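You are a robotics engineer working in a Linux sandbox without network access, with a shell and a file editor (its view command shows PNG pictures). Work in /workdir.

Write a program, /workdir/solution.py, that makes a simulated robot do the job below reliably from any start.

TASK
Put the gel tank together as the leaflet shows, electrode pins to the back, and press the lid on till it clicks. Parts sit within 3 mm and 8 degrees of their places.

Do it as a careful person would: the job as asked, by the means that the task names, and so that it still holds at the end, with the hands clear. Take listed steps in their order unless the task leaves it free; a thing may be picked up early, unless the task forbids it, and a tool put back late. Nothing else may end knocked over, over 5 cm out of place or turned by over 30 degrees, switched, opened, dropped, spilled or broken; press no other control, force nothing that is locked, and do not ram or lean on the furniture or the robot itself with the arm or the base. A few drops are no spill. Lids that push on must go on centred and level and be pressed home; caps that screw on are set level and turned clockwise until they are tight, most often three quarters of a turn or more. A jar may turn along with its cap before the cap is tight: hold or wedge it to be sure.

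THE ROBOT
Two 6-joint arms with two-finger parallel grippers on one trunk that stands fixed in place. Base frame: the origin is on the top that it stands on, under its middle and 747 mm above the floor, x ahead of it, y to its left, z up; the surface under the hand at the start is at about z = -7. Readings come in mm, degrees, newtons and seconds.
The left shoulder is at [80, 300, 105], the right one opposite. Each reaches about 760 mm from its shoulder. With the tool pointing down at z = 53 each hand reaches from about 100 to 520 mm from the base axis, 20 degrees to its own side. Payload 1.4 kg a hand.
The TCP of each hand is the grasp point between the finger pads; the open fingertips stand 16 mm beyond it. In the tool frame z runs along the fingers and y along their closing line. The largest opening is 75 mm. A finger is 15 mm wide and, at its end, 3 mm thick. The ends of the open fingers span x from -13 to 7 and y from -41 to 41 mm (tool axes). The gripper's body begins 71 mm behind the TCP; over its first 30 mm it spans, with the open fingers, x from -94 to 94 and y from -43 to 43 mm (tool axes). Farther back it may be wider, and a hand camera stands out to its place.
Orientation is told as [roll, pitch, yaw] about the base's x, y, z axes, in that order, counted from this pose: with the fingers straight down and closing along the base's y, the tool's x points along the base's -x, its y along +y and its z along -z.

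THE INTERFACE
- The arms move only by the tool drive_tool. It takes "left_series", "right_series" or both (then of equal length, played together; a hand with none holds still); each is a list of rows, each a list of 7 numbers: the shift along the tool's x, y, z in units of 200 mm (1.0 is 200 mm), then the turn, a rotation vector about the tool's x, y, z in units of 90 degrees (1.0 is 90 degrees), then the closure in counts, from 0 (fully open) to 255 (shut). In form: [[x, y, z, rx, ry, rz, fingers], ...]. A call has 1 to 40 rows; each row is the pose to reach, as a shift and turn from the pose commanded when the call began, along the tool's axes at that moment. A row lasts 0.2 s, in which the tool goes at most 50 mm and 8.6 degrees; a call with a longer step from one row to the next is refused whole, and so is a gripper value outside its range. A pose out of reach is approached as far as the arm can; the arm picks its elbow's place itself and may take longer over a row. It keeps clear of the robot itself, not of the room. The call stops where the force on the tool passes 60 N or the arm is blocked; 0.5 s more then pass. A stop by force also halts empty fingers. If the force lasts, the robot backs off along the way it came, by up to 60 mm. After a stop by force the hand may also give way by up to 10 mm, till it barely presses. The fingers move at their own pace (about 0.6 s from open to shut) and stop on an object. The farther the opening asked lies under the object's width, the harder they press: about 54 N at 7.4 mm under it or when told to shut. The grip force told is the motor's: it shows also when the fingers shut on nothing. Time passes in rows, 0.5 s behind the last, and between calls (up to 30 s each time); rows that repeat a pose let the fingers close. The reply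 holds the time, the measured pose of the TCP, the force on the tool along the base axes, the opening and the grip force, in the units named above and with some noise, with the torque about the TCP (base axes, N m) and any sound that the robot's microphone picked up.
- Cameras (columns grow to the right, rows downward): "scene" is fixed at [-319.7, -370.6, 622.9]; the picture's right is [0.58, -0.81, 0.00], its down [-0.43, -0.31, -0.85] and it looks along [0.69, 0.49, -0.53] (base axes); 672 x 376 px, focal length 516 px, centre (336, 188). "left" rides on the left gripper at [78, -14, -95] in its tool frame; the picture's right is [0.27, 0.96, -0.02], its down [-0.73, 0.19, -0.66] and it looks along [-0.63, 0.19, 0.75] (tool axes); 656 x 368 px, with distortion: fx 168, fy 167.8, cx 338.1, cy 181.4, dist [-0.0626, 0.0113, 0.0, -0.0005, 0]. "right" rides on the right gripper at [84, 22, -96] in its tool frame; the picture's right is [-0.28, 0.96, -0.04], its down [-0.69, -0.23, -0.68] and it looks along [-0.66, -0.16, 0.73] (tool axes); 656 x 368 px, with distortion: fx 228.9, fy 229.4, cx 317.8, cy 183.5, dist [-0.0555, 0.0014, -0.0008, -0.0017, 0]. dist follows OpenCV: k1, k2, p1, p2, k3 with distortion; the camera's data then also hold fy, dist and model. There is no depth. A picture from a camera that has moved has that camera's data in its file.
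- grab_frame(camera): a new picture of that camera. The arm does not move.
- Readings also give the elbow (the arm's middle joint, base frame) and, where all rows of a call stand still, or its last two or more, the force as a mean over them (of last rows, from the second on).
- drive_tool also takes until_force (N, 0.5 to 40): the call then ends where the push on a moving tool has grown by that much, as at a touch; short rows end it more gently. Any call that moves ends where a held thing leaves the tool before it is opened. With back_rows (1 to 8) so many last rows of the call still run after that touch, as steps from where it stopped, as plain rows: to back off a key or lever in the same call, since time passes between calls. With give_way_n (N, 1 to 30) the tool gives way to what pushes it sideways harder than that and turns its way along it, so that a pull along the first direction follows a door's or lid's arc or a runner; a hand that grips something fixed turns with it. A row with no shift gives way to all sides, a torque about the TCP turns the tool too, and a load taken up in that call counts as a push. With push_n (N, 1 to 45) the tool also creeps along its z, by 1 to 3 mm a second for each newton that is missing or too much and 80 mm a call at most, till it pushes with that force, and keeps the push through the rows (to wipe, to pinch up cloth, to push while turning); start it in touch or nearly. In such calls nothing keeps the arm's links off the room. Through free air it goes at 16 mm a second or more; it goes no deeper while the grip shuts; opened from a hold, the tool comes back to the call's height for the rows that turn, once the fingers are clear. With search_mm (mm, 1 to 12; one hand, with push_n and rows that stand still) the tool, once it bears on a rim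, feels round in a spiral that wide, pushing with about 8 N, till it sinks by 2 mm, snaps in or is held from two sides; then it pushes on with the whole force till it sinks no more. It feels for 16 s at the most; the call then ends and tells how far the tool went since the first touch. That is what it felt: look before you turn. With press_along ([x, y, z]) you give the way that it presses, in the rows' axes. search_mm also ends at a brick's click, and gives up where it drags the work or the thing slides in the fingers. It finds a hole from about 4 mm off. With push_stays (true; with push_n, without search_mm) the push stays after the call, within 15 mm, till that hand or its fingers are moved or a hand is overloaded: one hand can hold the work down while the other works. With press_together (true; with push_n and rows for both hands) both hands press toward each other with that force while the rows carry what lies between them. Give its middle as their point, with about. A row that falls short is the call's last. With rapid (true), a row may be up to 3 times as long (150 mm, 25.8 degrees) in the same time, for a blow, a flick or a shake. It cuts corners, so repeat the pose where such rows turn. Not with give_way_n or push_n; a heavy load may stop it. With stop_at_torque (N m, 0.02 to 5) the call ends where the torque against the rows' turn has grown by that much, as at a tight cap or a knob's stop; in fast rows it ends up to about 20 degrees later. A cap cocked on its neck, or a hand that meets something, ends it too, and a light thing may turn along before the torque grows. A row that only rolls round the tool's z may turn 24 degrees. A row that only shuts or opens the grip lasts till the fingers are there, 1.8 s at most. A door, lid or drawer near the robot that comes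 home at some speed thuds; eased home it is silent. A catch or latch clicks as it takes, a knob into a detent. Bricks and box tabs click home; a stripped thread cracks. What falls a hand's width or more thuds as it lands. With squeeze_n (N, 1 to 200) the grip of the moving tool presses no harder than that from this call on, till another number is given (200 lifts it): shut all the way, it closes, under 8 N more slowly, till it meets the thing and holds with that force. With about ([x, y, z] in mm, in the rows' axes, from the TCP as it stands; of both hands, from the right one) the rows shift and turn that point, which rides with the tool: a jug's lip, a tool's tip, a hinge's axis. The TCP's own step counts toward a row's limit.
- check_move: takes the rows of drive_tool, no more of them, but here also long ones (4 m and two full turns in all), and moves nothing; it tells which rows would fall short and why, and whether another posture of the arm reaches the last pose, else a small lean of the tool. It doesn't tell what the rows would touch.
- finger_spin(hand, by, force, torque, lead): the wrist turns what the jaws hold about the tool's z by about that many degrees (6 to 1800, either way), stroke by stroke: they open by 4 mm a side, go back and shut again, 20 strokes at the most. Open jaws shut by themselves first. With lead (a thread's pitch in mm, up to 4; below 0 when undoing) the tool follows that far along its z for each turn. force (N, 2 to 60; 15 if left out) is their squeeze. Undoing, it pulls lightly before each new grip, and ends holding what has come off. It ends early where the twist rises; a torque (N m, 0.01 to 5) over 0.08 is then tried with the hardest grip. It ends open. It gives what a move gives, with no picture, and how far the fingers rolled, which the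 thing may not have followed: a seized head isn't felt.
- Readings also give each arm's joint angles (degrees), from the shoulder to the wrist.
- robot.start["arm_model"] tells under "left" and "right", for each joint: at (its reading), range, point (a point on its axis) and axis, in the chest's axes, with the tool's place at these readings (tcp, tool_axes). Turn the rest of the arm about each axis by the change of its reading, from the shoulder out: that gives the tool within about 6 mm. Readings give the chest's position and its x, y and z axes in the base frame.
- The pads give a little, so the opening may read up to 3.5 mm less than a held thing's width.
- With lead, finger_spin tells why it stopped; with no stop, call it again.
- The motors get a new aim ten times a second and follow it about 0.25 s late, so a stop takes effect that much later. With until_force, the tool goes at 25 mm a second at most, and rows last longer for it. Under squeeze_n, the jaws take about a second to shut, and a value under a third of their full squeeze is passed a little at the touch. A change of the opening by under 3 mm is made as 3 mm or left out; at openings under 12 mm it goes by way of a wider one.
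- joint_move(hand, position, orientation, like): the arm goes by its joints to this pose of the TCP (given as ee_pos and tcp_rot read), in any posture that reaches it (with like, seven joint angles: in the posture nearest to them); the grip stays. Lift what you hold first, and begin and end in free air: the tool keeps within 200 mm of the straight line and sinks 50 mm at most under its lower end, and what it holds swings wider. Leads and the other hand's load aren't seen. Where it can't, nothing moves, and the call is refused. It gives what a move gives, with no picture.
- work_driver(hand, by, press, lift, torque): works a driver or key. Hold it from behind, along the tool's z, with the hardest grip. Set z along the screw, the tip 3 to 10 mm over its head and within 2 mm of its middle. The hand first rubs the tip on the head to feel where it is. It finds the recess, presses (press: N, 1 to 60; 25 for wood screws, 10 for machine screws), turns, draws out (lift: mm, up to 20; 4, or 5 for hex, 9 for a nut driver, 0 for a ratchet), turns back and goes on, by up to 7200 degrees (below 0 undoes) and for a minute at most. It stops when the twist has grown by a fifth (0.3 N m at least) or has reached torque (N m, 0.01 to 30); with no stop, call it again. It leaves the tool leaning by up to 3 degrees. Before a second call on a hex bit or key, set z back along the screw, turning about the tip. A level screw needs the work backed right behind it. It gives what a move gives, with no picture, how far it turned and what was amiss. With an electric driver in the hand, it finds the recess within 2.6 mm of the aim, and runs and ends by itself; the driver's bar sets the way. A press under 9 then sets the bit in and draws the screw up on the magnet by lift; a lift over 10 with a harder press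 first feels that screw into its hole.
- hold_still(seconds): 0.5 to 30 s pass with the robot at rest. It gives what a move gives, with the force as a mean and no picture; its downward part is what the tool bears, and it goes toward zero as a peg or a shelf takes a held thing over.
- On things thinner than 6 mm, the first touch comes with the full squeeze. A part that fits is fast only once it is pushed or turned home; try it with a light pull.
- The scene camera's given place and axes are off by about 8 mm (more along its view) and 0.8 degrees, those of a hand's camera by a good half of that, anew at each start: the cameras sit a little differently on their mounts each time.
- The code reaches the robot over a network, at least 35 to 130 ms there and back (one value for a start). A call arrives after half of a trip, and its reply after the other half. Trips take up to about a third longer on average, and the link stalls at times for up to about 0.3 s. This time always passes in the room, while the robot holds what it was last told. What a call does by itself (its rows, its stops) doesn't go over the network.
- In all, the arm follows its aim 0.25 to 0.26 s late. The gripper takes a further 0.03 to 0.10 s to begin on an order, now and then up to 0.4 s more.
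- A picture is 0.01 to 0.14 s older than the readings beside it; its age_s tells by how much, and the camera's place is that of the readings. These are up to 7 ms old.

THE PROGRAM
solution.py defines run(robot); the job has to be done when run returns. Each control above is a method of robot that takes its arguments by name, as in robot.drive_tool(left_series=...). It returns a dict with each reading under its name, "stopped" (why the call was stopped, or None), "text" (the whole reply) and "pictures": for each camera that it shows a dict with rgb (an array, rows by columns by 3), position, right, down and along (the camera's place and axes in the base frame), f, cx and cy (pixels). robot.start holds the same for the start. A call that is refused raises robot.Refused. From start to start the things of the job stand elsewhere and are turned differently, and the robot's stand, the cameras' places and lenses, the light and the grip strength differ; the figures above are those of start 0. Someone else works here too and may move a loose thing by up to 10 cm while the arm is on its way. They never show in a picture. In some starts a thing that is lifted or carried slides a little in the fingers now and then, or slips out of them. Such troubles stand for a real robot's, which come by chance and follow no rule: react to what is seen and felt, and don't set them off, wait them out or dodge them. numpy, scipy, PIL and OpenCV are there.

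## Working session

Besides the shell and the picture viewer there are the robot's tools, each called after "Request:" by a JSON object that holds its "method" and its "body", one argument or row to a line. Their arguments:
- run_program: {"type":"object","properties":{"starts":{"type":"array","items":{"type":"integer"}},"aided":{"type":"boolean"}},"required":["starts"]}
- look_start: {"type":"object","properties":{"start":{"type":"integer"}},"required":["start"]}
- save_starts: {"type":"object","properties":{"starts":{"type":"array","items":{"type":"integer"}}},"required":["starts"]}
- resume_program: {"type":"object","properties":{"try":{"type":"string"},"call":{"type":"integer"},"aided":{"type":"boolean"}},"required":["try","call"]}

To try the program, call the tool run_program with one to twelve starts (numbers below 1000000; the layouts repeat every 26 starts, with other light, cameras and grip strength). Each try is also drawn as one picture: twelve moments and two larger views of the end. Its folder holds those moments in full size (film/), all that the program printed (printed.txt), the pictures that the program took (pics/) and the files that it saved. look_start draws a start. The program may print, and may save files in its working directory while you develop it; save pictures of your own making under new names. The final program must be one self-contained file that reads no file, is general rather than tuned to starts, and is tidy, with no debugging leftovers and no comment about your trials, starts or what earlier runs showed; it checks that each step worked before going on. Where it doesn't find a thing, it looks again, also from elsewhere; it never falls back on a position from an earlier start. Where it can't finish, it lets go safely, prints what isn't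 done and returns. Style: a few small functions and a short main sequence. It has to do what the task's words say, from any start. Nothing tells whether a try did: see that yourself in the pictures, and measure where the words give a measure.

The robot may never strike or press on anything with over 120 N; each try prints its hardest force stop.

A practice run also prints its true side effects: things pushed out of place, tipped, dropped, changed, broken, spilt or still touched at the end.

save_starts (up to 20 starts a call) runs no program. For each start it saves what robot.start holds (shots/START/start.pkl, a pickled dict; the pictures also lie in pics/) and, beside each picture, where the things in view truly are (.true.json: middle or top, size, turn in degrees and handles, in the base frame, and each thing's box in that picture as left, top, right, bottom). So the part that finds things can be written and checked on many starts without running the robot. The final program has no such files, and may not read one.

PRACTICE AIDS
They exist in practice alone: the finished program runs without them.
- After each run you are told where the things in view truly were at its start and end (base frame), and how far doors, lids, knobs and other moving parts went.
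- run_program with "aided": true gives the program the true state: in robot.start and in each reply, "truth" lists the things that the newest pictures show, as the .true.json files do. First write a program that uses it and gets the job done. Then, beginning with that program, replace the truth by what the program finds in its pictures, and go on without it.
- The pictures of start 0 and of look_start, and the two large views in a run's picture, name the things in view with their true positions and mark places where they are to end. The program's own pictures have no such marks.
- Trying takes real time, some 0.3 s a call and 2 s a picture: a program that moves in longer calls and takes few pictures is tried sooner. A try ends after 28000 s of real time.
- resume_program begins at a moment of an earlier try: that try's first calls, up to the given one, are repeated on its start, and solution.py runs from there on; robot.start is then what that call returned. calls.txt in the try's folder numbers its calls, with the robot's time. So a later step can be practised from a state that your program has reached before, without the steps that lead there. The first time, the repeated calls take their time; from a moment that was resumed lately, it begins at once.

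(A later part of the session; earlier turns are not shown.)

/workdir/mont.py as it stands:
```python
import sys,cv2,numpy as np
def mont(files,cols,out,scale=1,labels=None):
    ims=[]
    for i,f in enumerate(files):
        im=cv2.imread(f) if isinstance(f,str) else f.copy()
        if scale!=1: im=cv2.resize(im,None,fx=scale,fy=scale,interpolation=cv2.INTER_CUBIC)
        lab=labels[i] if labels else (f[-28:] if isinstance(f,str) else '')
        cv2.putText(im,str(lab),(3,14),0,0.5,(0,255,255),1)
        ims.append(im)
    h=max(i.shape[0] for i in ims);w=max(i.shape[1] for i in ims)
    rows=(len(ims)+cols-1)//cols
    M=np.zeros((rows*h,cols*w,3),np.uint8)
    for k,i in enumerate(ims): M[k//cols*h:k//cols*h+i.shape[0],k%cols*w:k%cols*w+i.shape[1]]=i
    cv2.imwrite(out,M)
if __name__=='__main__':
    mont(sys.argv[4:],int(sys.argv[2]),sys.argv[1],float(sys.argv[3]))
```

View /workdir/v/a.png

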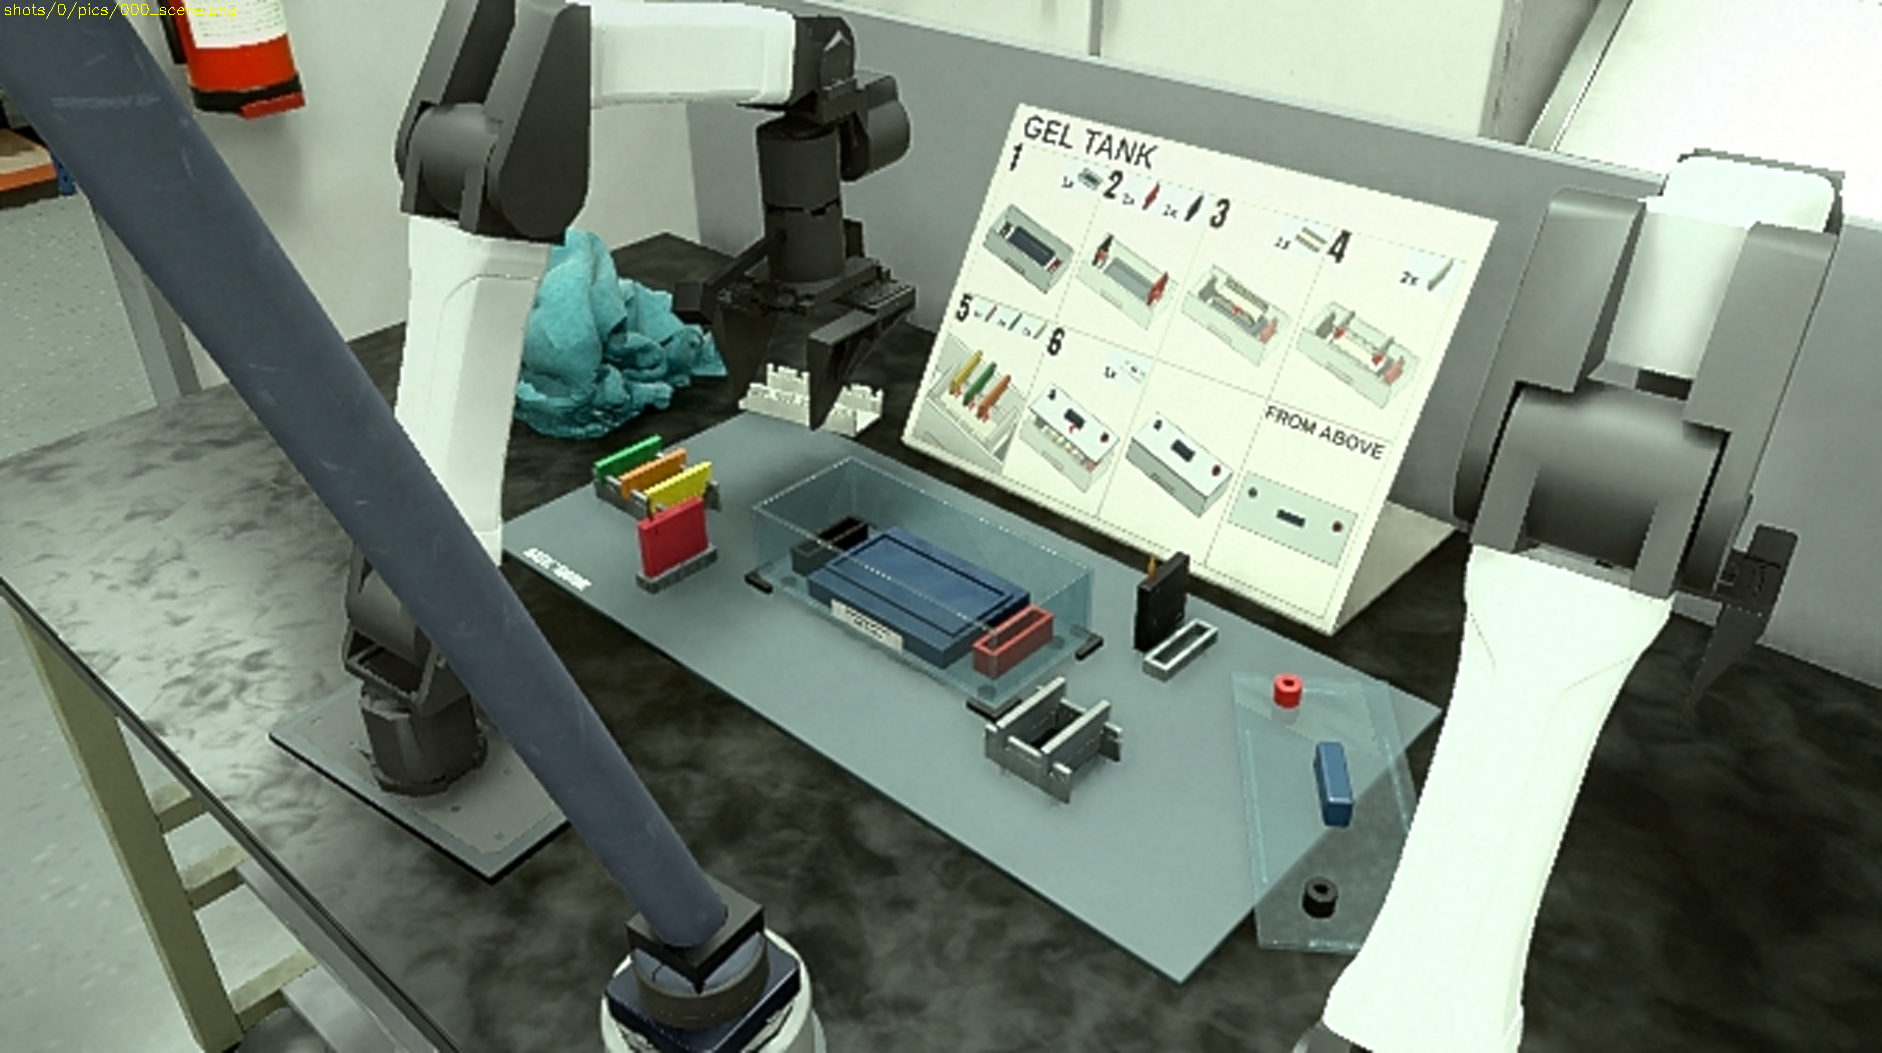

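View /workdir/v/b.png

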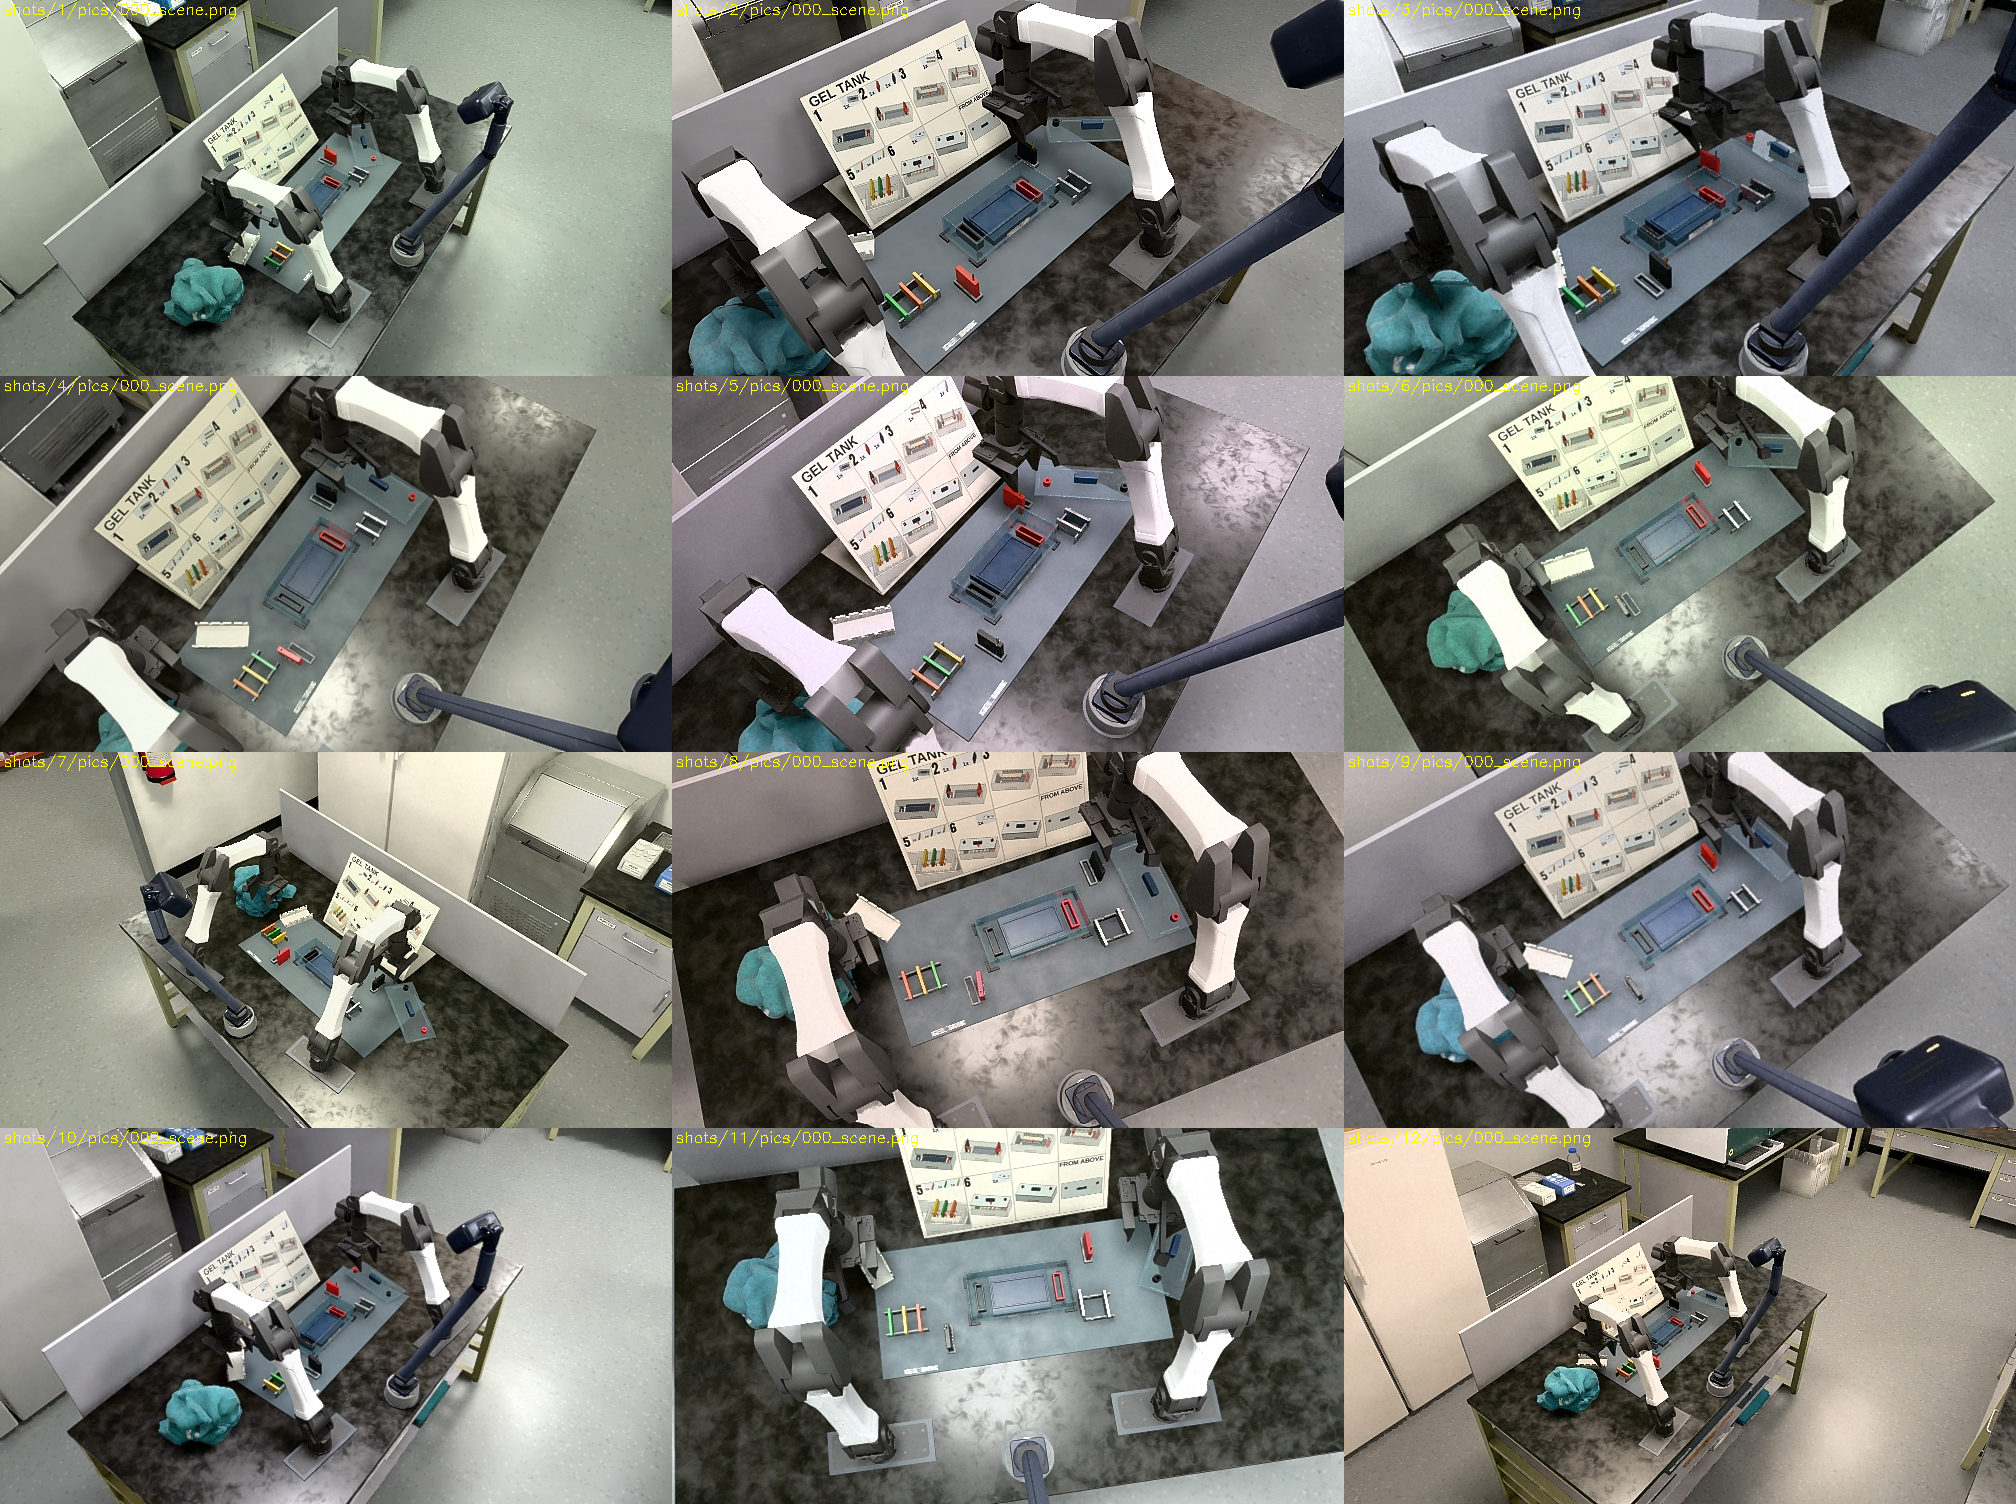

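```bash
cd /workdir; cat > tru.py <<'E'
import json,pickle,numpy as np
def truth(s):
    T={}
    for c in ('scene','left','right'):
        for t in json.load(open(f'/workdir/shots/{s}/pics/000_{c}.true.json'))['things']:
            T[(t['name'],tuple(t['centre']))]=t
    return list(T.values())
E
python3 - <<'E'
from tru import *
ab={'black electrode':'K','red electrode':'R','gel casting tray':'tray','gel tank lid':'lid','gel tank leaflet':'leaf','teal lab t-shirt':'shirt'}
for s in range(26):
    T=truth(s)
    tank=[t for t in T if t['name']=='gel tank'][0]
    a=np.radians(tank['yaw']);R=np.array([[np.cos(a),np.sin(a)],[-np.sin(a),np.cos(a)]])
    sc=[t for t in T if 'board' in t['name']][0]['size'][0]/658
    o=f'{s} {sc:.3f} '
    for n,a_ in ab.items():
        for t in T:
            if t['name']==n:
                p=(R@(np.array(t['centre'][:2])-tank['centre'][:2]))/sc
                if a_ in('K','R'): o+=f"{a_}({p[0]:.0f},{p[1]:.0f},{(t['yaw']-tank['yaw']+180)%360-180:.0f},t{t['tilt']}) "
                elif a_=='shirt': o+=f"shirt{t['centre'][:2]}{t['top_z']}"
                elif a_=='leaf': o+=f"leaf({p[0]*sc:.0f},{p[1]*sc:.0f}) "
                else: o+=f"{a_}({p[0]:.0f},{p[1]:.0f}|{t['centre'][0]:.0f},{t['centre'][1]:.0f},{(t['yaw']-tank['yaw']+180)%360-180:.0f},t{t['tilt']}) "
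    print(o, set(t['name'] for t in T if t['name'] not in ab and 'comb' not in t['name'] and 'gate' not in t['name'] and 'tank' not in t['name']) or '')
E
python3 mont.py v/b.png 3 1 shots/{13,14,15,16,17,18,19,20,21,22,23,25}/pics/000_scene.png
```

```text
0 0.998 K(142,95,-176,t0) R(-169,-84,-180,t0) tray(-287,162|559,408,-161,t8) lid(321,18|342,-177,127,t0) leaf(18,276) shirt[491.0, 624.0]137.0 
1 1.011 R(187,77,-8,t0) tray(-290,88|442,290,-166,t0) lid(324,17|381,-332,-136,t0) leaf(49,276) shirt[418.0, 489.0]139.0 
2 1.003 K(169,81,-180,t0) R(-170,-81,-180,t0) tray(-283,162|505,154,-35,t7) lid(369,42|374,-498,-41,t4) leaf(2,270) shirt[423.0, 363.0]141.0 
3 1.027 K(-141,-83,176,t0) R(169,83,-180,t0) tray(-273,87|437,129,-114,t0) lid(348,14|340,-506,82,t5) leaf(36,277) shirt[427.0, 341.0]130.0 
4 1.006 K(188,80,-173,t0) R(-190,-68,4,t0) tray(-232,88|418,155,122,t0) lid(284,-14|370,-372,-95,t0) leaf(0,269) shirt[375.0, 411.0]138.0 
5 1.026 K(-170,-82,-180,t0) R(148,83,176,t0) tray(-273,149|486,143,-41,t0) lid(302,-15|318,-447,119,t0) leaf(15,270) shirt[406.0, 355.0]136.0 
6 1.009 K(-189,-77,-3,t0) R(171,80,0,t0) tray(-240,87|444,199,162,t0) lid(365,30|365,-409,-38,t4) leaf(4,271) shirt[441.0, 448.0]139.0 
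7 1.020 K(170,83,-180,t0) R(-148,-76,-177,t0) tray(-284,100|490,194,-105,t0) lid(313,83|398,-408,-30,t0) leaf(0,270) shirt[484.0, 398.0]136.0 
8 0.986 K(186,83,-180,t0) R(-148,-85,169,t0) tray(-325,145|538,234,-53,t0) lid(282,4|327,-344,-89,t0) leaf(2,270) shirt[485.0, 413.0]144.0 
9 1.017 K(-169,-83,-1,t0) R(169,83,179,t0) tray(-297,96|446,214,127,t0) lid(318,47|396,-411,-86,t5) leaf(-1,270) shirt[419.0, 404.0]144.0 
10 1.009 K(-147,-83,171,t0) R(170,82,-180,t0) tray(-285,133|463,280,-134,t0) lid(316,-8|396,-339,78,t0) leaf(1,270) shirt[378.0, 475.0]138.0 
11 0.954 K(-170,-81,-1,t0) R(170,82,-180,t0) tray(-325,126|455,283,-67,t0) lid(370,54|398,-381,62,t4) leaf(17,265) shirt[408.0, 464.0]140.0 
12 1.026 K(169,81,-180,t0) R(-170,-82,-180,t0) tray(-313,124|504,193,-53,t0) lid(338,-10|321,-463,98,t7) leaf(1,270) shirt[463.0, 367.0]142.0 
13 1.002 K(151,92,-174,t0) tray(-234,72|412,197,-169,t0) lid(331,36|386,-370,-42,t5) leaf(23,272) shirt[409.0, 454.0]143.0 
14 1.024 K(-193,-83,172,t0) R(168,82,-180,t0) tray(-278,54|418,159,-174,t0) lid(323,43|364,-454,124,t0) leaf(-7,271) shirt[449.0, 365.0]142.0 
15 1.015 K(-170,-83,-180,t0) R(170,82,-180,t0) tray(-263,81|423,157,-23,t0) lid(312,39|361,-425,-9,t0) leaf(4,271) shirt[421.0, 382.0]133.0 
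16 0.957 K(-169,-81,0,t0) R(149,80,8,t0) tray(-344,136|494,282,-90,t11) lid(279,8|361,-312,-93,t0) leaf(-6,263) shirt[441.0, 445.0]137.0 
17 0.971 K(170,81,-180,t0) R(-192,-88,-165,t0) tray(-291,108|464,283,59,t0) lid(305,-4|365,-297,85,t0) leaf(63,264) shirt[432.0, 491.0]141.0 
18 1.026 K(170,83,-180,t0) R(-169,-82,-180,t0) tray(-315,104|503,260,-2,t0) lid(305,-37|293,-357,-107,t0) leaf(35,268) shirt[486.0, 432.0]136.0 
19 0.970 K(-169,-81,-180,t0) R(151,81,177,t0) tray(-249,132|455,179,-173,t0) lid(331,60|444,-387,93,t5) leaf(21,277) shirt[378.0, 422.0]143.0 
20 1.008 K(169,84,-180,t0) R(-169,-84,-180,t0) tray(-292,143|538,206,34,t0) lid(377,19|343,-452,143,t3) leaf(-7,270) shirt[485.0, 411.0]138.0 
21 0.997 K(-147,-78,177,t0) R(169,82,-180,t0) tray(-263,125|462,116,68,t0) lid(256,8|309,-392,-83,t0) leaf(10,274) shirt[427.0, 349.0]133.0 
22 1.021 K(-168,-83,0,t0) R(149,90,-1,t0) tray(-241,116|486,241,-101,t0) lid(251,13|381,-261,96,t0) leaf(12,269) shirt[438.0, 487.0]143.0 
23 1.033 K(185,71,-179,t0) tray(-305,129|479,346,89,t0) lid(278,10|387,-262,-90,t0) leaf(14,274) shirt[406.0, 519.0]144.0 
24 1.006 K(-169,-82,-180,t0) R(169,83,-180,t0) tray(-282,150|508,272,-110,t0) lid(279,8|375,-295,-94,t0) leaf(17,265) shirt[427.0, 478.0]144.0 
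25 0.982 K(190,79,-177,t0) R(-138,-82,175,t0) tray(-282,88|451,302,-156,t0) lid(291,-12|372,-264,-90,t0) leaf(-3,270) shirt[425.0, 516.0]138.0 
```

View /workdir/v/b.png

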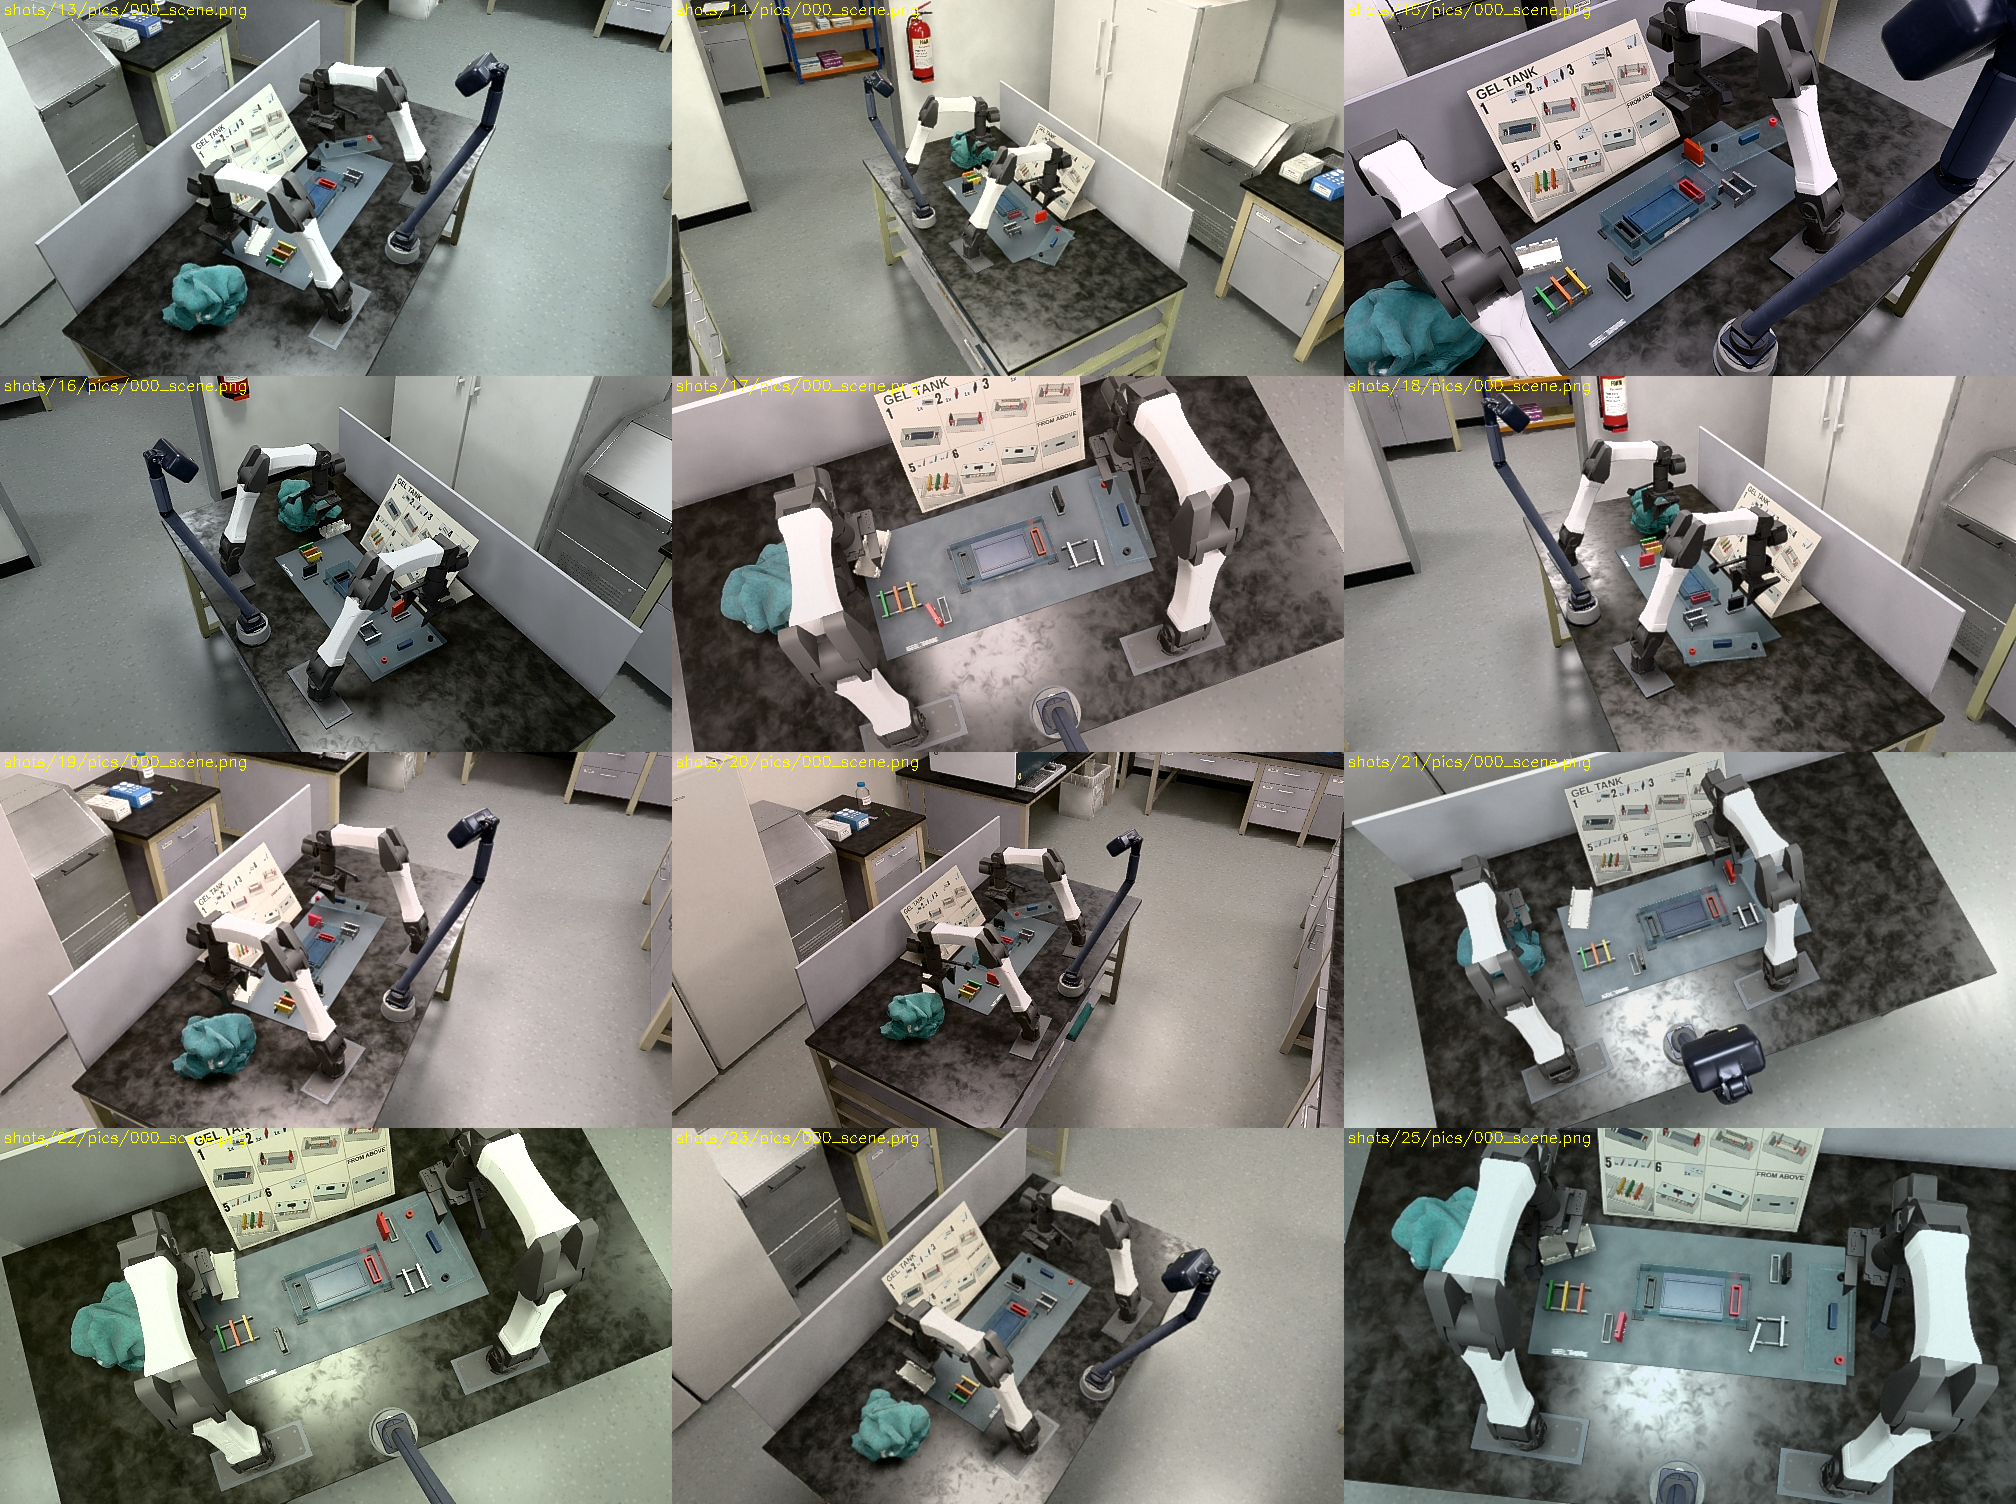

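Request:
{"method": "save_starts", "body": {
  "starts": [26,27,28,29,51,43]
}}

```text
shots/26: start.pkl, pics/000_scene.true.json, pics/000_right.true.json, pics/000_left.true.json
shots/27: start.pkl, pics/000_scene.true.json, pics/000_right.true.json, pics/000_left.true.json
shots/28: start.pkl, pics/000_scene.true.json, pics/000_right.true.json, pics/000_left.true.json
shots/29: start.pkl, pics/000_scene.true.json, pics/000_right.true.json, pics/000_left.true.json
shots/51: start.pkl, pics/000_scene.true.json, pics/000_right.true.json, pics/000_left.true.json
shots/43: start.pkl, pics/000_scene.true.json, pics/000_right.true.json, pics/000_left.true.json
```

```bash
cd /workdir; python3 - <<'E'
from tru import *
from scipy.spatial.transform import Rotation as Ro
ab={'black electrode':'K','red electrode':'R','gel casting tray':'tray','gel tank lid':'lid','casting gate':'g','yellow gel comb':'Y','green gel comb':'G','orange gel comb':'O'}
for s in [0,26,1,27,2,28,3,29,25,51,17,43]:
    T=truth(s)
    tank=[t for t in T if t['name']=='gel tank'][0]
    a=np.radians(tank['yaw']);R=np.array([[np.cos(a),np.sin(a)],[-np.sin(a),np.cos(a)]])
    sc=[t for t in T if 'board' in t['name']][0]['size'][0]/658
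    o=f'{s} {sc:.3f} {tank["centre"]} {tank["yaw"]} '
    for n,a_ in ab.items():
        for t in T:
            if t['name']==n:
                p=(R@(np.array(t['centre'][:2])-tank['centre'][:2]))/sc
                o+=f"{a_}({p[0]:.0f},{p[1]:.0f},{(t['yaw']-tank['yaw']+180)%360-180:.0f},t{t['tilt']}) "
    print(o)
for s in range(26):
    T=truth(s)
    tank=[t for t in T if t['name']=='gel tank'][0]
    for t in T:
        if ('comb' in t['name'] or 'gate' in t['name']) and (abs((t['yaw']-tank['yaw']+90)%180-90)>2 or t['tilt']>1): print(s,t,tank['centre'],tank['yaw'])
for s in list(range(12))+[26,27]:
    st=pickle.load(open(f'shots/{s}/start.pkl','rb'))
    o=str(s)
    for h in('left','right'):
        R=Ro.from_euler('xyz',st[h+'_tcp_rot'],degrees=True).as_matrix()@np.diag([-1,1,-1.])
        p=st['pictures'][h]
        o+=f" {(R.T@(p['position']-st[h+'_ee_pos'])).round()} {(R.T@p['along']).round(2)} {p['f']} {p['rgb'].shape[:2]} {st[h+'_ee_pos']}"
    print(o)
E
python3 mont.py v/b.png 3 1 shots/{1,10,14}/pics/000_left.png shots/{1,6,8}/pics/000_right.png
```

```text
0 0.998 [363.0, 143.0, 34.0] -97.0 K(142,95,-176,t0) R(-169,-84,-180,t0) tray(-287,162,-161,t8) lid(321,18,127,t0) g(152,-57,-180,t0) g(187,-57,-180,t0) Y(-229,-31,-180,t0) G(-293,-32,0,t0) O(-261,-32,-180,t0) 
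26 0.998 [363.0, 143.0, 34.0] -97.0 K(142,95,-176,t0) R(-169,-84,-180,t0) tray(-287,162,-161,t8) lid(321,18,127,t0) g(152,-57,-180,t0) g(187,-57,-180,t0) Y(-229,-31,-180,t0) G(-293,-32,0,t0) O(-261,-32,-180,t0) 
1 1.011 [358.0, -5.0, 36.0] -89.0 R(187,77,-8,t0) tray(-290,88,-166,t0) lid(324,17,-136,t0) g(152,-57,-180,t0) g(187,-57,1,t0) Y(-229,-31,1,t0) G(-292,-31,-180,t0) O(-261,-31,-180,t0) 
27 1.011 [358.0, -5.0, 36.0] -89.0 K(-169,-83,0,t0) R(187,77,-8,t0) tray(-290,88,-166,t0) lid(324,17,-136,t0) g(152,-57,-180,t0) g(187,-57,0,t0) Y(-229,-31,1,t0) G(-292,-31,-180,t0) O(-261,-31,-180,t0) 
2 1.003 [338.0, -127.0, 39.0] -91.0 K(169,81,-180,t0) R(-170,-81,-180,t0) tray(-283,162,-35,t7) lid(369,42,-41,t4) g(151,-59,-180,t0) g(186,-60,-180,t0) Y(-230,-27,0,t0) G(-294,-27,-180,t0) O(-262,-27,0,t0) 
28 1.003 [338.0, -127.0, 39.0] -91.0 K(169,81,-180,t0) R(-170,-81,-180,t0) tray(-283,162,-35,t7) lid(369,42,-41,t4) g(151,-59,-180,t0) g(186,-60,-180,t0) Y(-230,-27,0,t0) G(-294,-27,-180,t0) O(-262,-27,0,t0) 
3 1.027 [338.0, -148.0, 35.0] -92.0 K(-141,-83,176,t0) R(169,83,-180,t0) tray(-273,87,-114,t0) lid(348,14,82,t5) g(152,-57,-180,t0) g(187,-58,-180,t0) Y(-229,-29,-180,t0) G(-293,-30,0,t0) O(-261,-30,0,t0) 
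29 1.027 [338.0, -148.0, 35.0] -92.0 K(-141,-83,176,t0) R(169,83,-180,t0) tray(-273,87,-114,t0) lid(348,14,82,t5) g(152,-57,-180,t0) g(187,-58,-180,t0) Y(-229,-29,-180,t0) G(-293,-30,0,t0) O(-261,-30,0,t0) 
25 0.982 [374.0, 22.0, 33.0] -88.0 K(190,79,-177,t0) R(-138,-82,175,t0) tray(-282,88,-156,t0) lid(291,-12,-90,t0) g(134,-75,166,t0) g(188,-56,-180,t0) Y(-261,-31,-180,t0) G(-293,-32,-180,t0) O(-228,-31,-180,t0) 
51 0.982 [374.0, 22.0, 33.0] -88.0 K(190,79,-177,t0) R(-138,-82,175,t0) tray(-282,88,-156,t0) lid(291,-12,-90,t0) g(134,-75,166,t0) g(188,-56,-180,t0) Y(-261,-31,-180,t0) G(-293,-32,-180,t0) O(-228,-31,-180,t0) 
17 0.971 [364.0, -1.0, 36.0] -89.0 K(170,81,-180,t0) R(-192,-88,-165,t0) tray(-291,108,59,t0) lid(305,-4,85,t0) g(151,-59,-180,t0) g(213,-74,175,t0) Y(-229,-27,-180,t0) G(-293,-27,-180,t0) O(-261,-26,-180,t0) 
43 0.971 [364.0, -1.0, 36.0] -89.0 K(170,81,-180,t0) R(-192,-88,-165,t0) tray(-291,108,59,t0) lid(305,-4,85,t0) g(151,-59,-180,t0) g(213,-74,175,t0) Y(-229,-27,-180,t0) G(-293,-27,-180,t0) O(-261,-26,-180,t0) 
17 {'name': 'casting gate', 'centre': [296.0, -209.0, 20.0], 'size': [6.0, 60.0, 32.0], 'yaw': 86.0, 'tilt': 0, 'foot_top_z': [4.0, 36.0], 'box': [429, -143, 464, -79]} [364.0, -1.0, 36.0] -89.0
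25 {'name': 'casting gate', 'centre': [305.0, -112.0, 17.0], 'size': [6.0, 61.0, 32.0], 'yaw': 78.0, 'tilt': 0, 'foot_top_z': [1.0, 33.0], 'box': [496, -52, 569, 35]} [374.0, 22.0, 33.0] -88.0
0 [ 80. -14. -96.] [-0.63  0.19  0.75] 168.0 (368, 656) [395.7, 296.6, 117.0] [ 83.  22. -97.] [-0.66 -0.16  0.73] 228.9 (368, 656) [396.0, -296.5, 121.8]
1 [ 82. -11. -94.] [-0.64  0.2   0.74] 200.6 (368, 656) [396.9, 296.3, 122.6] [ 80.  19. -93.] [-0.7  -0.1   0.71] 262.1 (368, 656) [395.6, -296.5, 122.3]
2 [ 83. -16. -96.] [-0.57  0.18  0.8 ] 192.3 (368, 656) [396.4, 296.6, 133.4] [ 75.  18. -94.] [-0.7  -0.17  0.7 ] 186.5 (368, 656) [397.4, -296.5, 121.2]
3 [ 79. -18. -94.] [-0.66  0.07  0.74] 212.9 (368, 656) [396.3, 297.0, 113.6] [ 77.  22. -97.] [-0.61 -0.15  0.78] 162.3 (368, 656) [398.2, -296.5, 120.4]
4 [ 87. -19. -96.] [-0.59  0.15  0.79] 195.0 (368, 656) [397.9, 296.5, 110.8] [ 78.  22. -95.] [-0.58 -0.16  0.8 ] 176.7 (368, 656) [397.0, -296.7, 121.6]
5 [ 83. -19. -94.] [-0.59  0.15  0.79] 197.5 (368, 656) [396.8, 296.2, 119.3] [ 84.  16. -95.] [-0.67 -0.17  0.72] 180.7 (368, 656) [392.7, -296.6, 124.6]
6 [ 81. -16. -92.] [-0.6   0.13  0.79] 184.7 (368, 656) [395.2, 297.0, 116.8] [ 83.  22. -97.] [-0.64 -0.1   0.76] 255.9 (368, 656) [396.0, -296.8, 121.1]
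7 [ 84. -16. -93.] [-0.69  0.08  0.71] 181.6 (368, 656) [397.1, 296.1, 105.5] [ 87.  16. -97.] [-0.63 -0.15  0.76] 163.8 (368, 656) [397.3, -296.9, 121.3]
8 [ 86. -16. -96.] [-0.63  0.14  0.77] 202.0 (368, 656) [395.8, 297.0, 116.5] [ 77.  14. -91.] [-0.68 -0.2   0.71] 269.5 (368, 656) [396.7, -296.6, 121.2]
9 [ 82. -16. -96.] [-0.59  0.13  0.79] 210.8 (368, 656) [396.7, 296.7, 116.6] [ 81.  13. -95.] [-0.59 -0.15  0.8 ] 188.4 (368, 656) [396.3, -296.2, 121.5]
10 [ 79. -20. -96.] [-0.61  0.07  0.79] 284.5 (368, 656) [396.3, 296.5, 117.2] [ 85.  13. -97.] [-0.68 -0.13  0.72] 150.7 (368, 656) [398.3, -296.5, 121.2]
11 [ 81. -20. -92.] [-0.59  0.14  0.79] 202.6 (368, 656) [392.0, 296.5, 117.9] [ 87.  19. -98.] [-0.66 -0.2   0.73] 175.0 (368, 656) [395.0, -296.5, 122.0]
26 [ 83. -20. -94.] [-0.69  0.11  0.72] 168.7 (368, 656) [395.3, 296.6, 116.8] [ 80.  10. -92.] [-0.66 -0.17  0.73] 210.3 (368, 656) [396.2, -296.4, 121.6]
27 [ 80. -14. -93.] [-0.69  0.09  0.71] 191.0 (368, 656) [396.9, 296.2, 122.6] [ 78.  21. -94.] [-0.69 -0.11  0.72] 181.2 (368, 656) [395.7, -296.5, 122.1]
```

View /workdir/v/b.png

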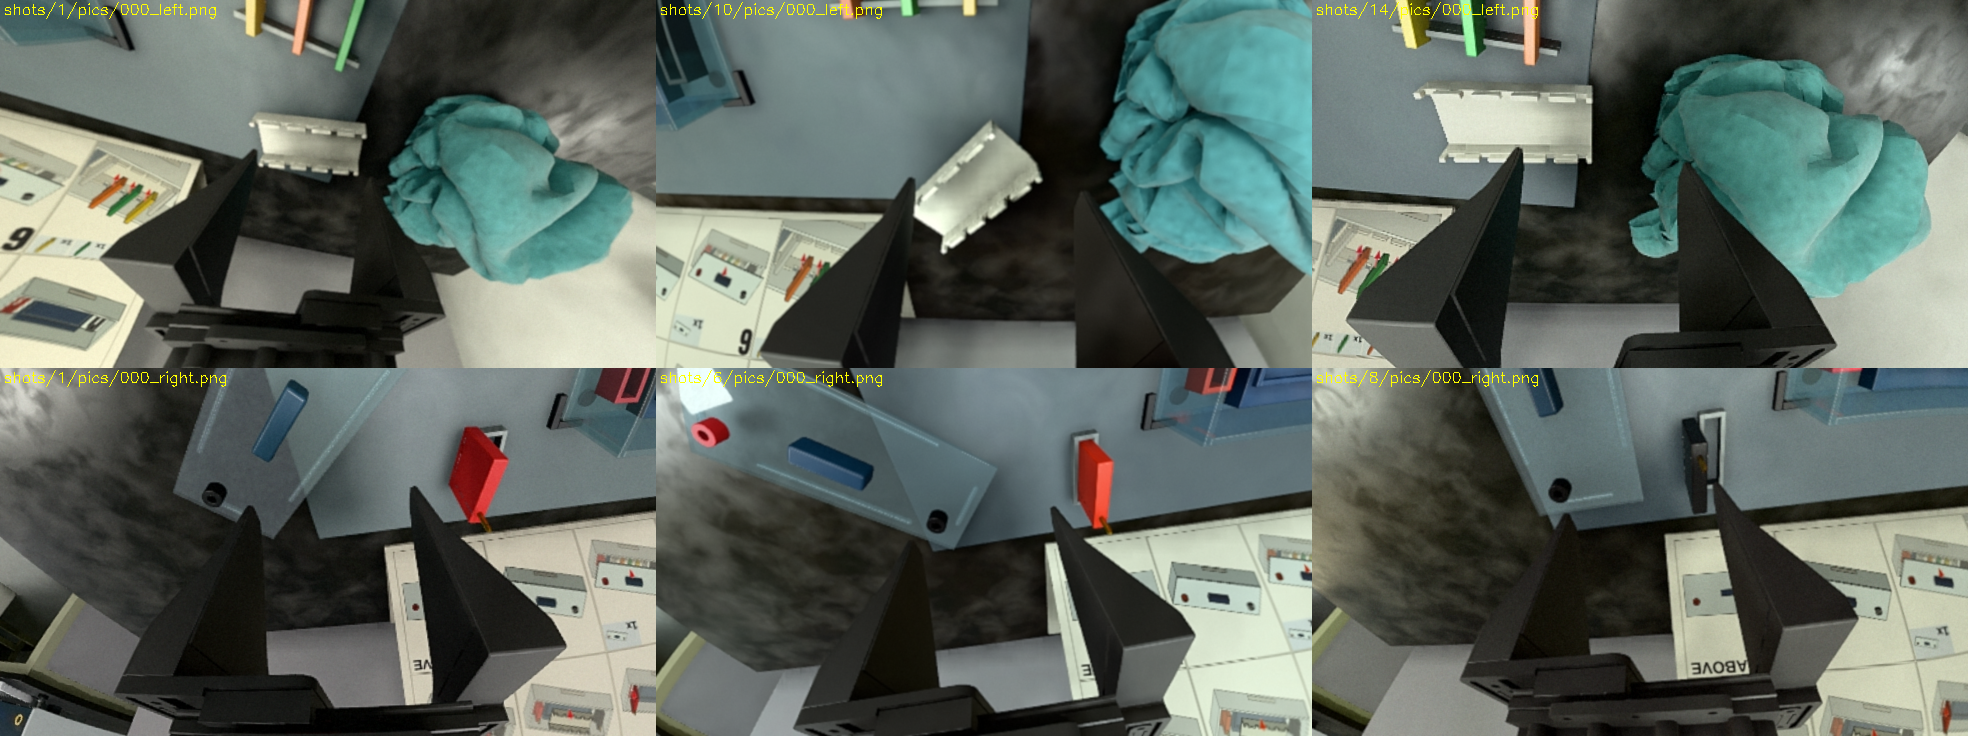

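```bash
cd /workdir
cat > lib0.py <<'E'
import numpy as np, pickle, time
from scipy.spatial.transform import Rotation as Rot
DOWN=np.diag([-1.,1,-1])
def pose(R=np.eye(3),p=(0,0,0)):
    T=np.eye(4);T[:3,:3]=R;T[:3,3]=p;return T
def rv(v): return Rot.from_rotvec(np.asarray(v,float)).as_matrix()
def rz(a): return rv([0,0,np.radians(a)])
def ry(a): return rv([0,np.radians(a),0])
def rx(a): return rv([np.radians(a),0,0])
def logr(R): return Rot.from_matrix(R).as_rotvec()
inv=np.linalg.inv
J=[0,1,3,4,5,6]
class Kin:
    def __init__(s,start,h):
        m=start['arm_model'][h];c=np.array(start['chest position'])
        s.at=np.radians(m['at'])[J];s.rng=np.radians(m['range'])[J]
        s.pt=np.array(m['point'])[J]+c;s.ax=np.array(m['axis'])[J];s.ax/=np.linalg.norm(s.ax,axis=1)[:,None]
        s.T0=pose(Rot.from_matrix(np.array(m['tool_axes']).T).as_matrix(),np.array(m['tcp'])+c)
    def fk(s,q,jac=False):
        T=np.eye(4);A=[];P=[]
        for a,p,d in zip(s.ax,s.pt,q-s.at):
            A.append(T[:3,:3]@a);P.append(T[:3,:3]@p+T[:3,3])
            R=rv(a*d);T=T@pose(R,p-R@p)
        T=T@s.T0
        if not jac: return T
        A=np.array(A);P=np.array(P)
        return T,np.vstack([np.cross(A,T[:3,3]-P).T,A.T*200])
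    def ik(s,G,q=None,margin=2):
        if q is None:
            q=s.at.copy();d=G[:3,3]-s.pt[0];q[0]=np.arctan2(d[1],d[0])*s.ax[0,2]
        m=np.radians(margin)
        for i in range(40):
            T,Jm=s.fk(q,True)
            e=np.r_[G[:3,3]-T[:3,3],200*logr(G[:3,:3]@T[:3,:3].T)]
            if np.linalg.norm(e)<.05:break
            dq=np.linalg.solve(Jm.T@Jm+100*np.eye(6),Jm.T@e)
            q=np.clip(q+dq*min(1,.5/np.abs(dq).max()),s.rng[:,0]+m,s.rng[:,1]-m)
        return q,np.linalg.norm(e)
LOG=[]
class Arm:
    def __init__(s,robot,h):
        s.r=robot;s.h=h;s.k=Kin(robot.start,h);s.last=robot.start;s.cmd=s.read();s.g=0
    def read(s,r=None):
        r=r or s.last
        return pose(Rot.from_euler('xyz',r[s.h+'_tcp_rot'],degrees=True).as_matrix()@DOWN,r[s.h+'_ee_pos'])
    def rows(s,Ts,step=45,ang=8):
        out=[];A=s.cmd
        for B in Ts:
            w=logr(A[:3,:3].T@B[:3,:3]);d=B[:3,3]-A[:3,3]
            n=int(max(np.linalg.norm(d)/step,np.degrees(np.linalg.norm(w))/ang))+1
            out+=[pose(A[:3,:3]@rv(w*i/n),A[:3,3]+d*i/n) for i in range(1,n+1)];A=B
        return out
    def go(s,*Ts,hold=2,step=45,**kw):
        P=s.rows(Ts,step);P+=[P[-1]]*hold
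        while P:
            C,P=P[:40],P[40:];I=inv(s.cmd)
            rows=[[*((I@T)[:3,3]/200),*(logr((I@T)[:3,:3])/(np.pi/2)),s.g] for T in C]
            s.last=s.r.drive_tool(**{s.h+'_series':[[float(x) for x in r] for r in rows]},**kw)
            s.cmd=C[-1]
            LOG.append(dict(kind='go',h=s.h,cmd=s.cmd,read=s.read(),r={k:v for k,v in s.last.items() if k!='pictures'},npic=list(s.last.get('pictures',{}))))
            if s.last['stopped']:
                print('STOP',s.last['stopped']);s.cmd=s.read();break
        return s.last
    def snap(s,tag='',cam=None):
        r=s.r.grab_frame(camera=cam or s.h)
        if s.h+'_ee_pos' in r: s.last=r
        LOG.append(dict(kind='pic',h=s.h,cam=cam or s.h,tag=tag,cmd=s.cmd,read=s.read(),r=r))
        return r
E
cat > ex1.py <<'E'
def run(robot):
    try: main(robot)
    finally: pickle.dump((robot.start,LOG),open('log.pkl','wb'))
def main(robot):
    L,R=Arm(robot,'left'),Arm(robot,'right')
    tr=robot.start['truth']
    tr=tr['things'] if isinstance(tr,dict) else tr
    T={t['name']:t for t in tr}
    tank=T['gel tank'];K=pose(rz(tank['yaw']),[*tank['centre'][:2],tank['foot_top_z'][0]])
    kit=lambda x,y,z:(K@[x,y,z,1])[:3]
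    def view(A,c,h,yaw,pitch,ahead,tag):
        Rm=rz(yaw)@ry(-pitch)@DOWN
        G=pose(Rm,np.array([c[0],c[1],h])+rz(yaw)@[ahead,0,0])
        q,e=A.k.ik(G)
        if e>1: print('skip',tag,yaw,pitch,round(e));return
        U=A.cmd.copy();U[2,3]=max(U[2,3],125);V=G.copy();V[2,3]=max(V[2,3],125)
        t=time.time();r=A.go(U,V,G);t1=time.time();A.snap(tag)
        print(len([l for l in LOG if l['kind']=='pic'])-1,A.h,tag,yaw,pitch,(A.read()[:3,3]-G[:3,3]).round(1),np.degrees(logr(A.read()[:3,:3]@Rm.T)).round(1),r[A.h+'_wrist_force'],round(t1-t,1),round(time.time()-t1,1))
    for A,sg in((L,-1),(R,1)):
        home=A.cmd.copy()
        for yaw in (0,sg*45,sg*90,sg*130,-sg*35):
            view(A,kit(sg*20,0,0),105,yaw,0,10,'tank')
        view(A,kit(sg*40,0,0),150,sg*40,0,20,'tank')
        view(A,kit(sg*40,0,0),190,sg*20,20,-90,'tank')
        view(A,kit(sg*90,0,0),100,0,0,10,'slot')
        view(A,kit(sg*90,0,0),100,sg*80,0,10,'slot')
        view(A,kit(sg*130,130,0),130,0,20,0,'leaf')
        view(A,kit(sg*130,150,0),220,0,30,0,'leaf')
        view(A,kit(sg*50,150,0),220,0,30,0,'leaf')
        view(A,kit(sg*50,130,0),130,0,20,0,'leaf')
        if A is L:
            for yaw in (0,-45,-90,45,80): view(A,kit(-261,-30,0),80,yaw,0,5,'combs')
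            for yaw in (0,-45,-90,45): view(A,T['gel casting tray']['centre'],70,yaw,0,5,'tray')
            for yaw in (0,-45,-90,45): view(A,kit(-170,-82,0),115,yaw,0,5,'elec')
        else:
            for yaw in (0,45,90,-45,-80): view(A,kit(170,-58,0),80,yaw,0,5,'gates')
            for yaw in (0,45,90,-45,-90): view(A,T['gel tank lid']['centre'],90,yaw,0,10,'lid')
            for yaw in (0,45,90,-45,-90): view(A,kit(170,82,0),115,yaw,0,5,'elec')
        U=A.cmd.copy();U[2,3]=130
        A.go(U,home)
    print(R.last['text'])
    print(R.snap()['text'])
    for ax in range(3):
        for d in [1]*8+[-1]*16+[1]*8:
            G=R.cmd.copy();G[ax,3]+=d;R.go(G,hold=0)
            print(ax,d,(G[:3,3]-home[:3,3]).round(1),(R.read()[:3,3]-home[:3,3]).round(1),R.last['right_tcp_rot'],R.last['right_wrist_force'])
E
cat lib0.py ex1.py > solution.py
```

```text
(no output)
```

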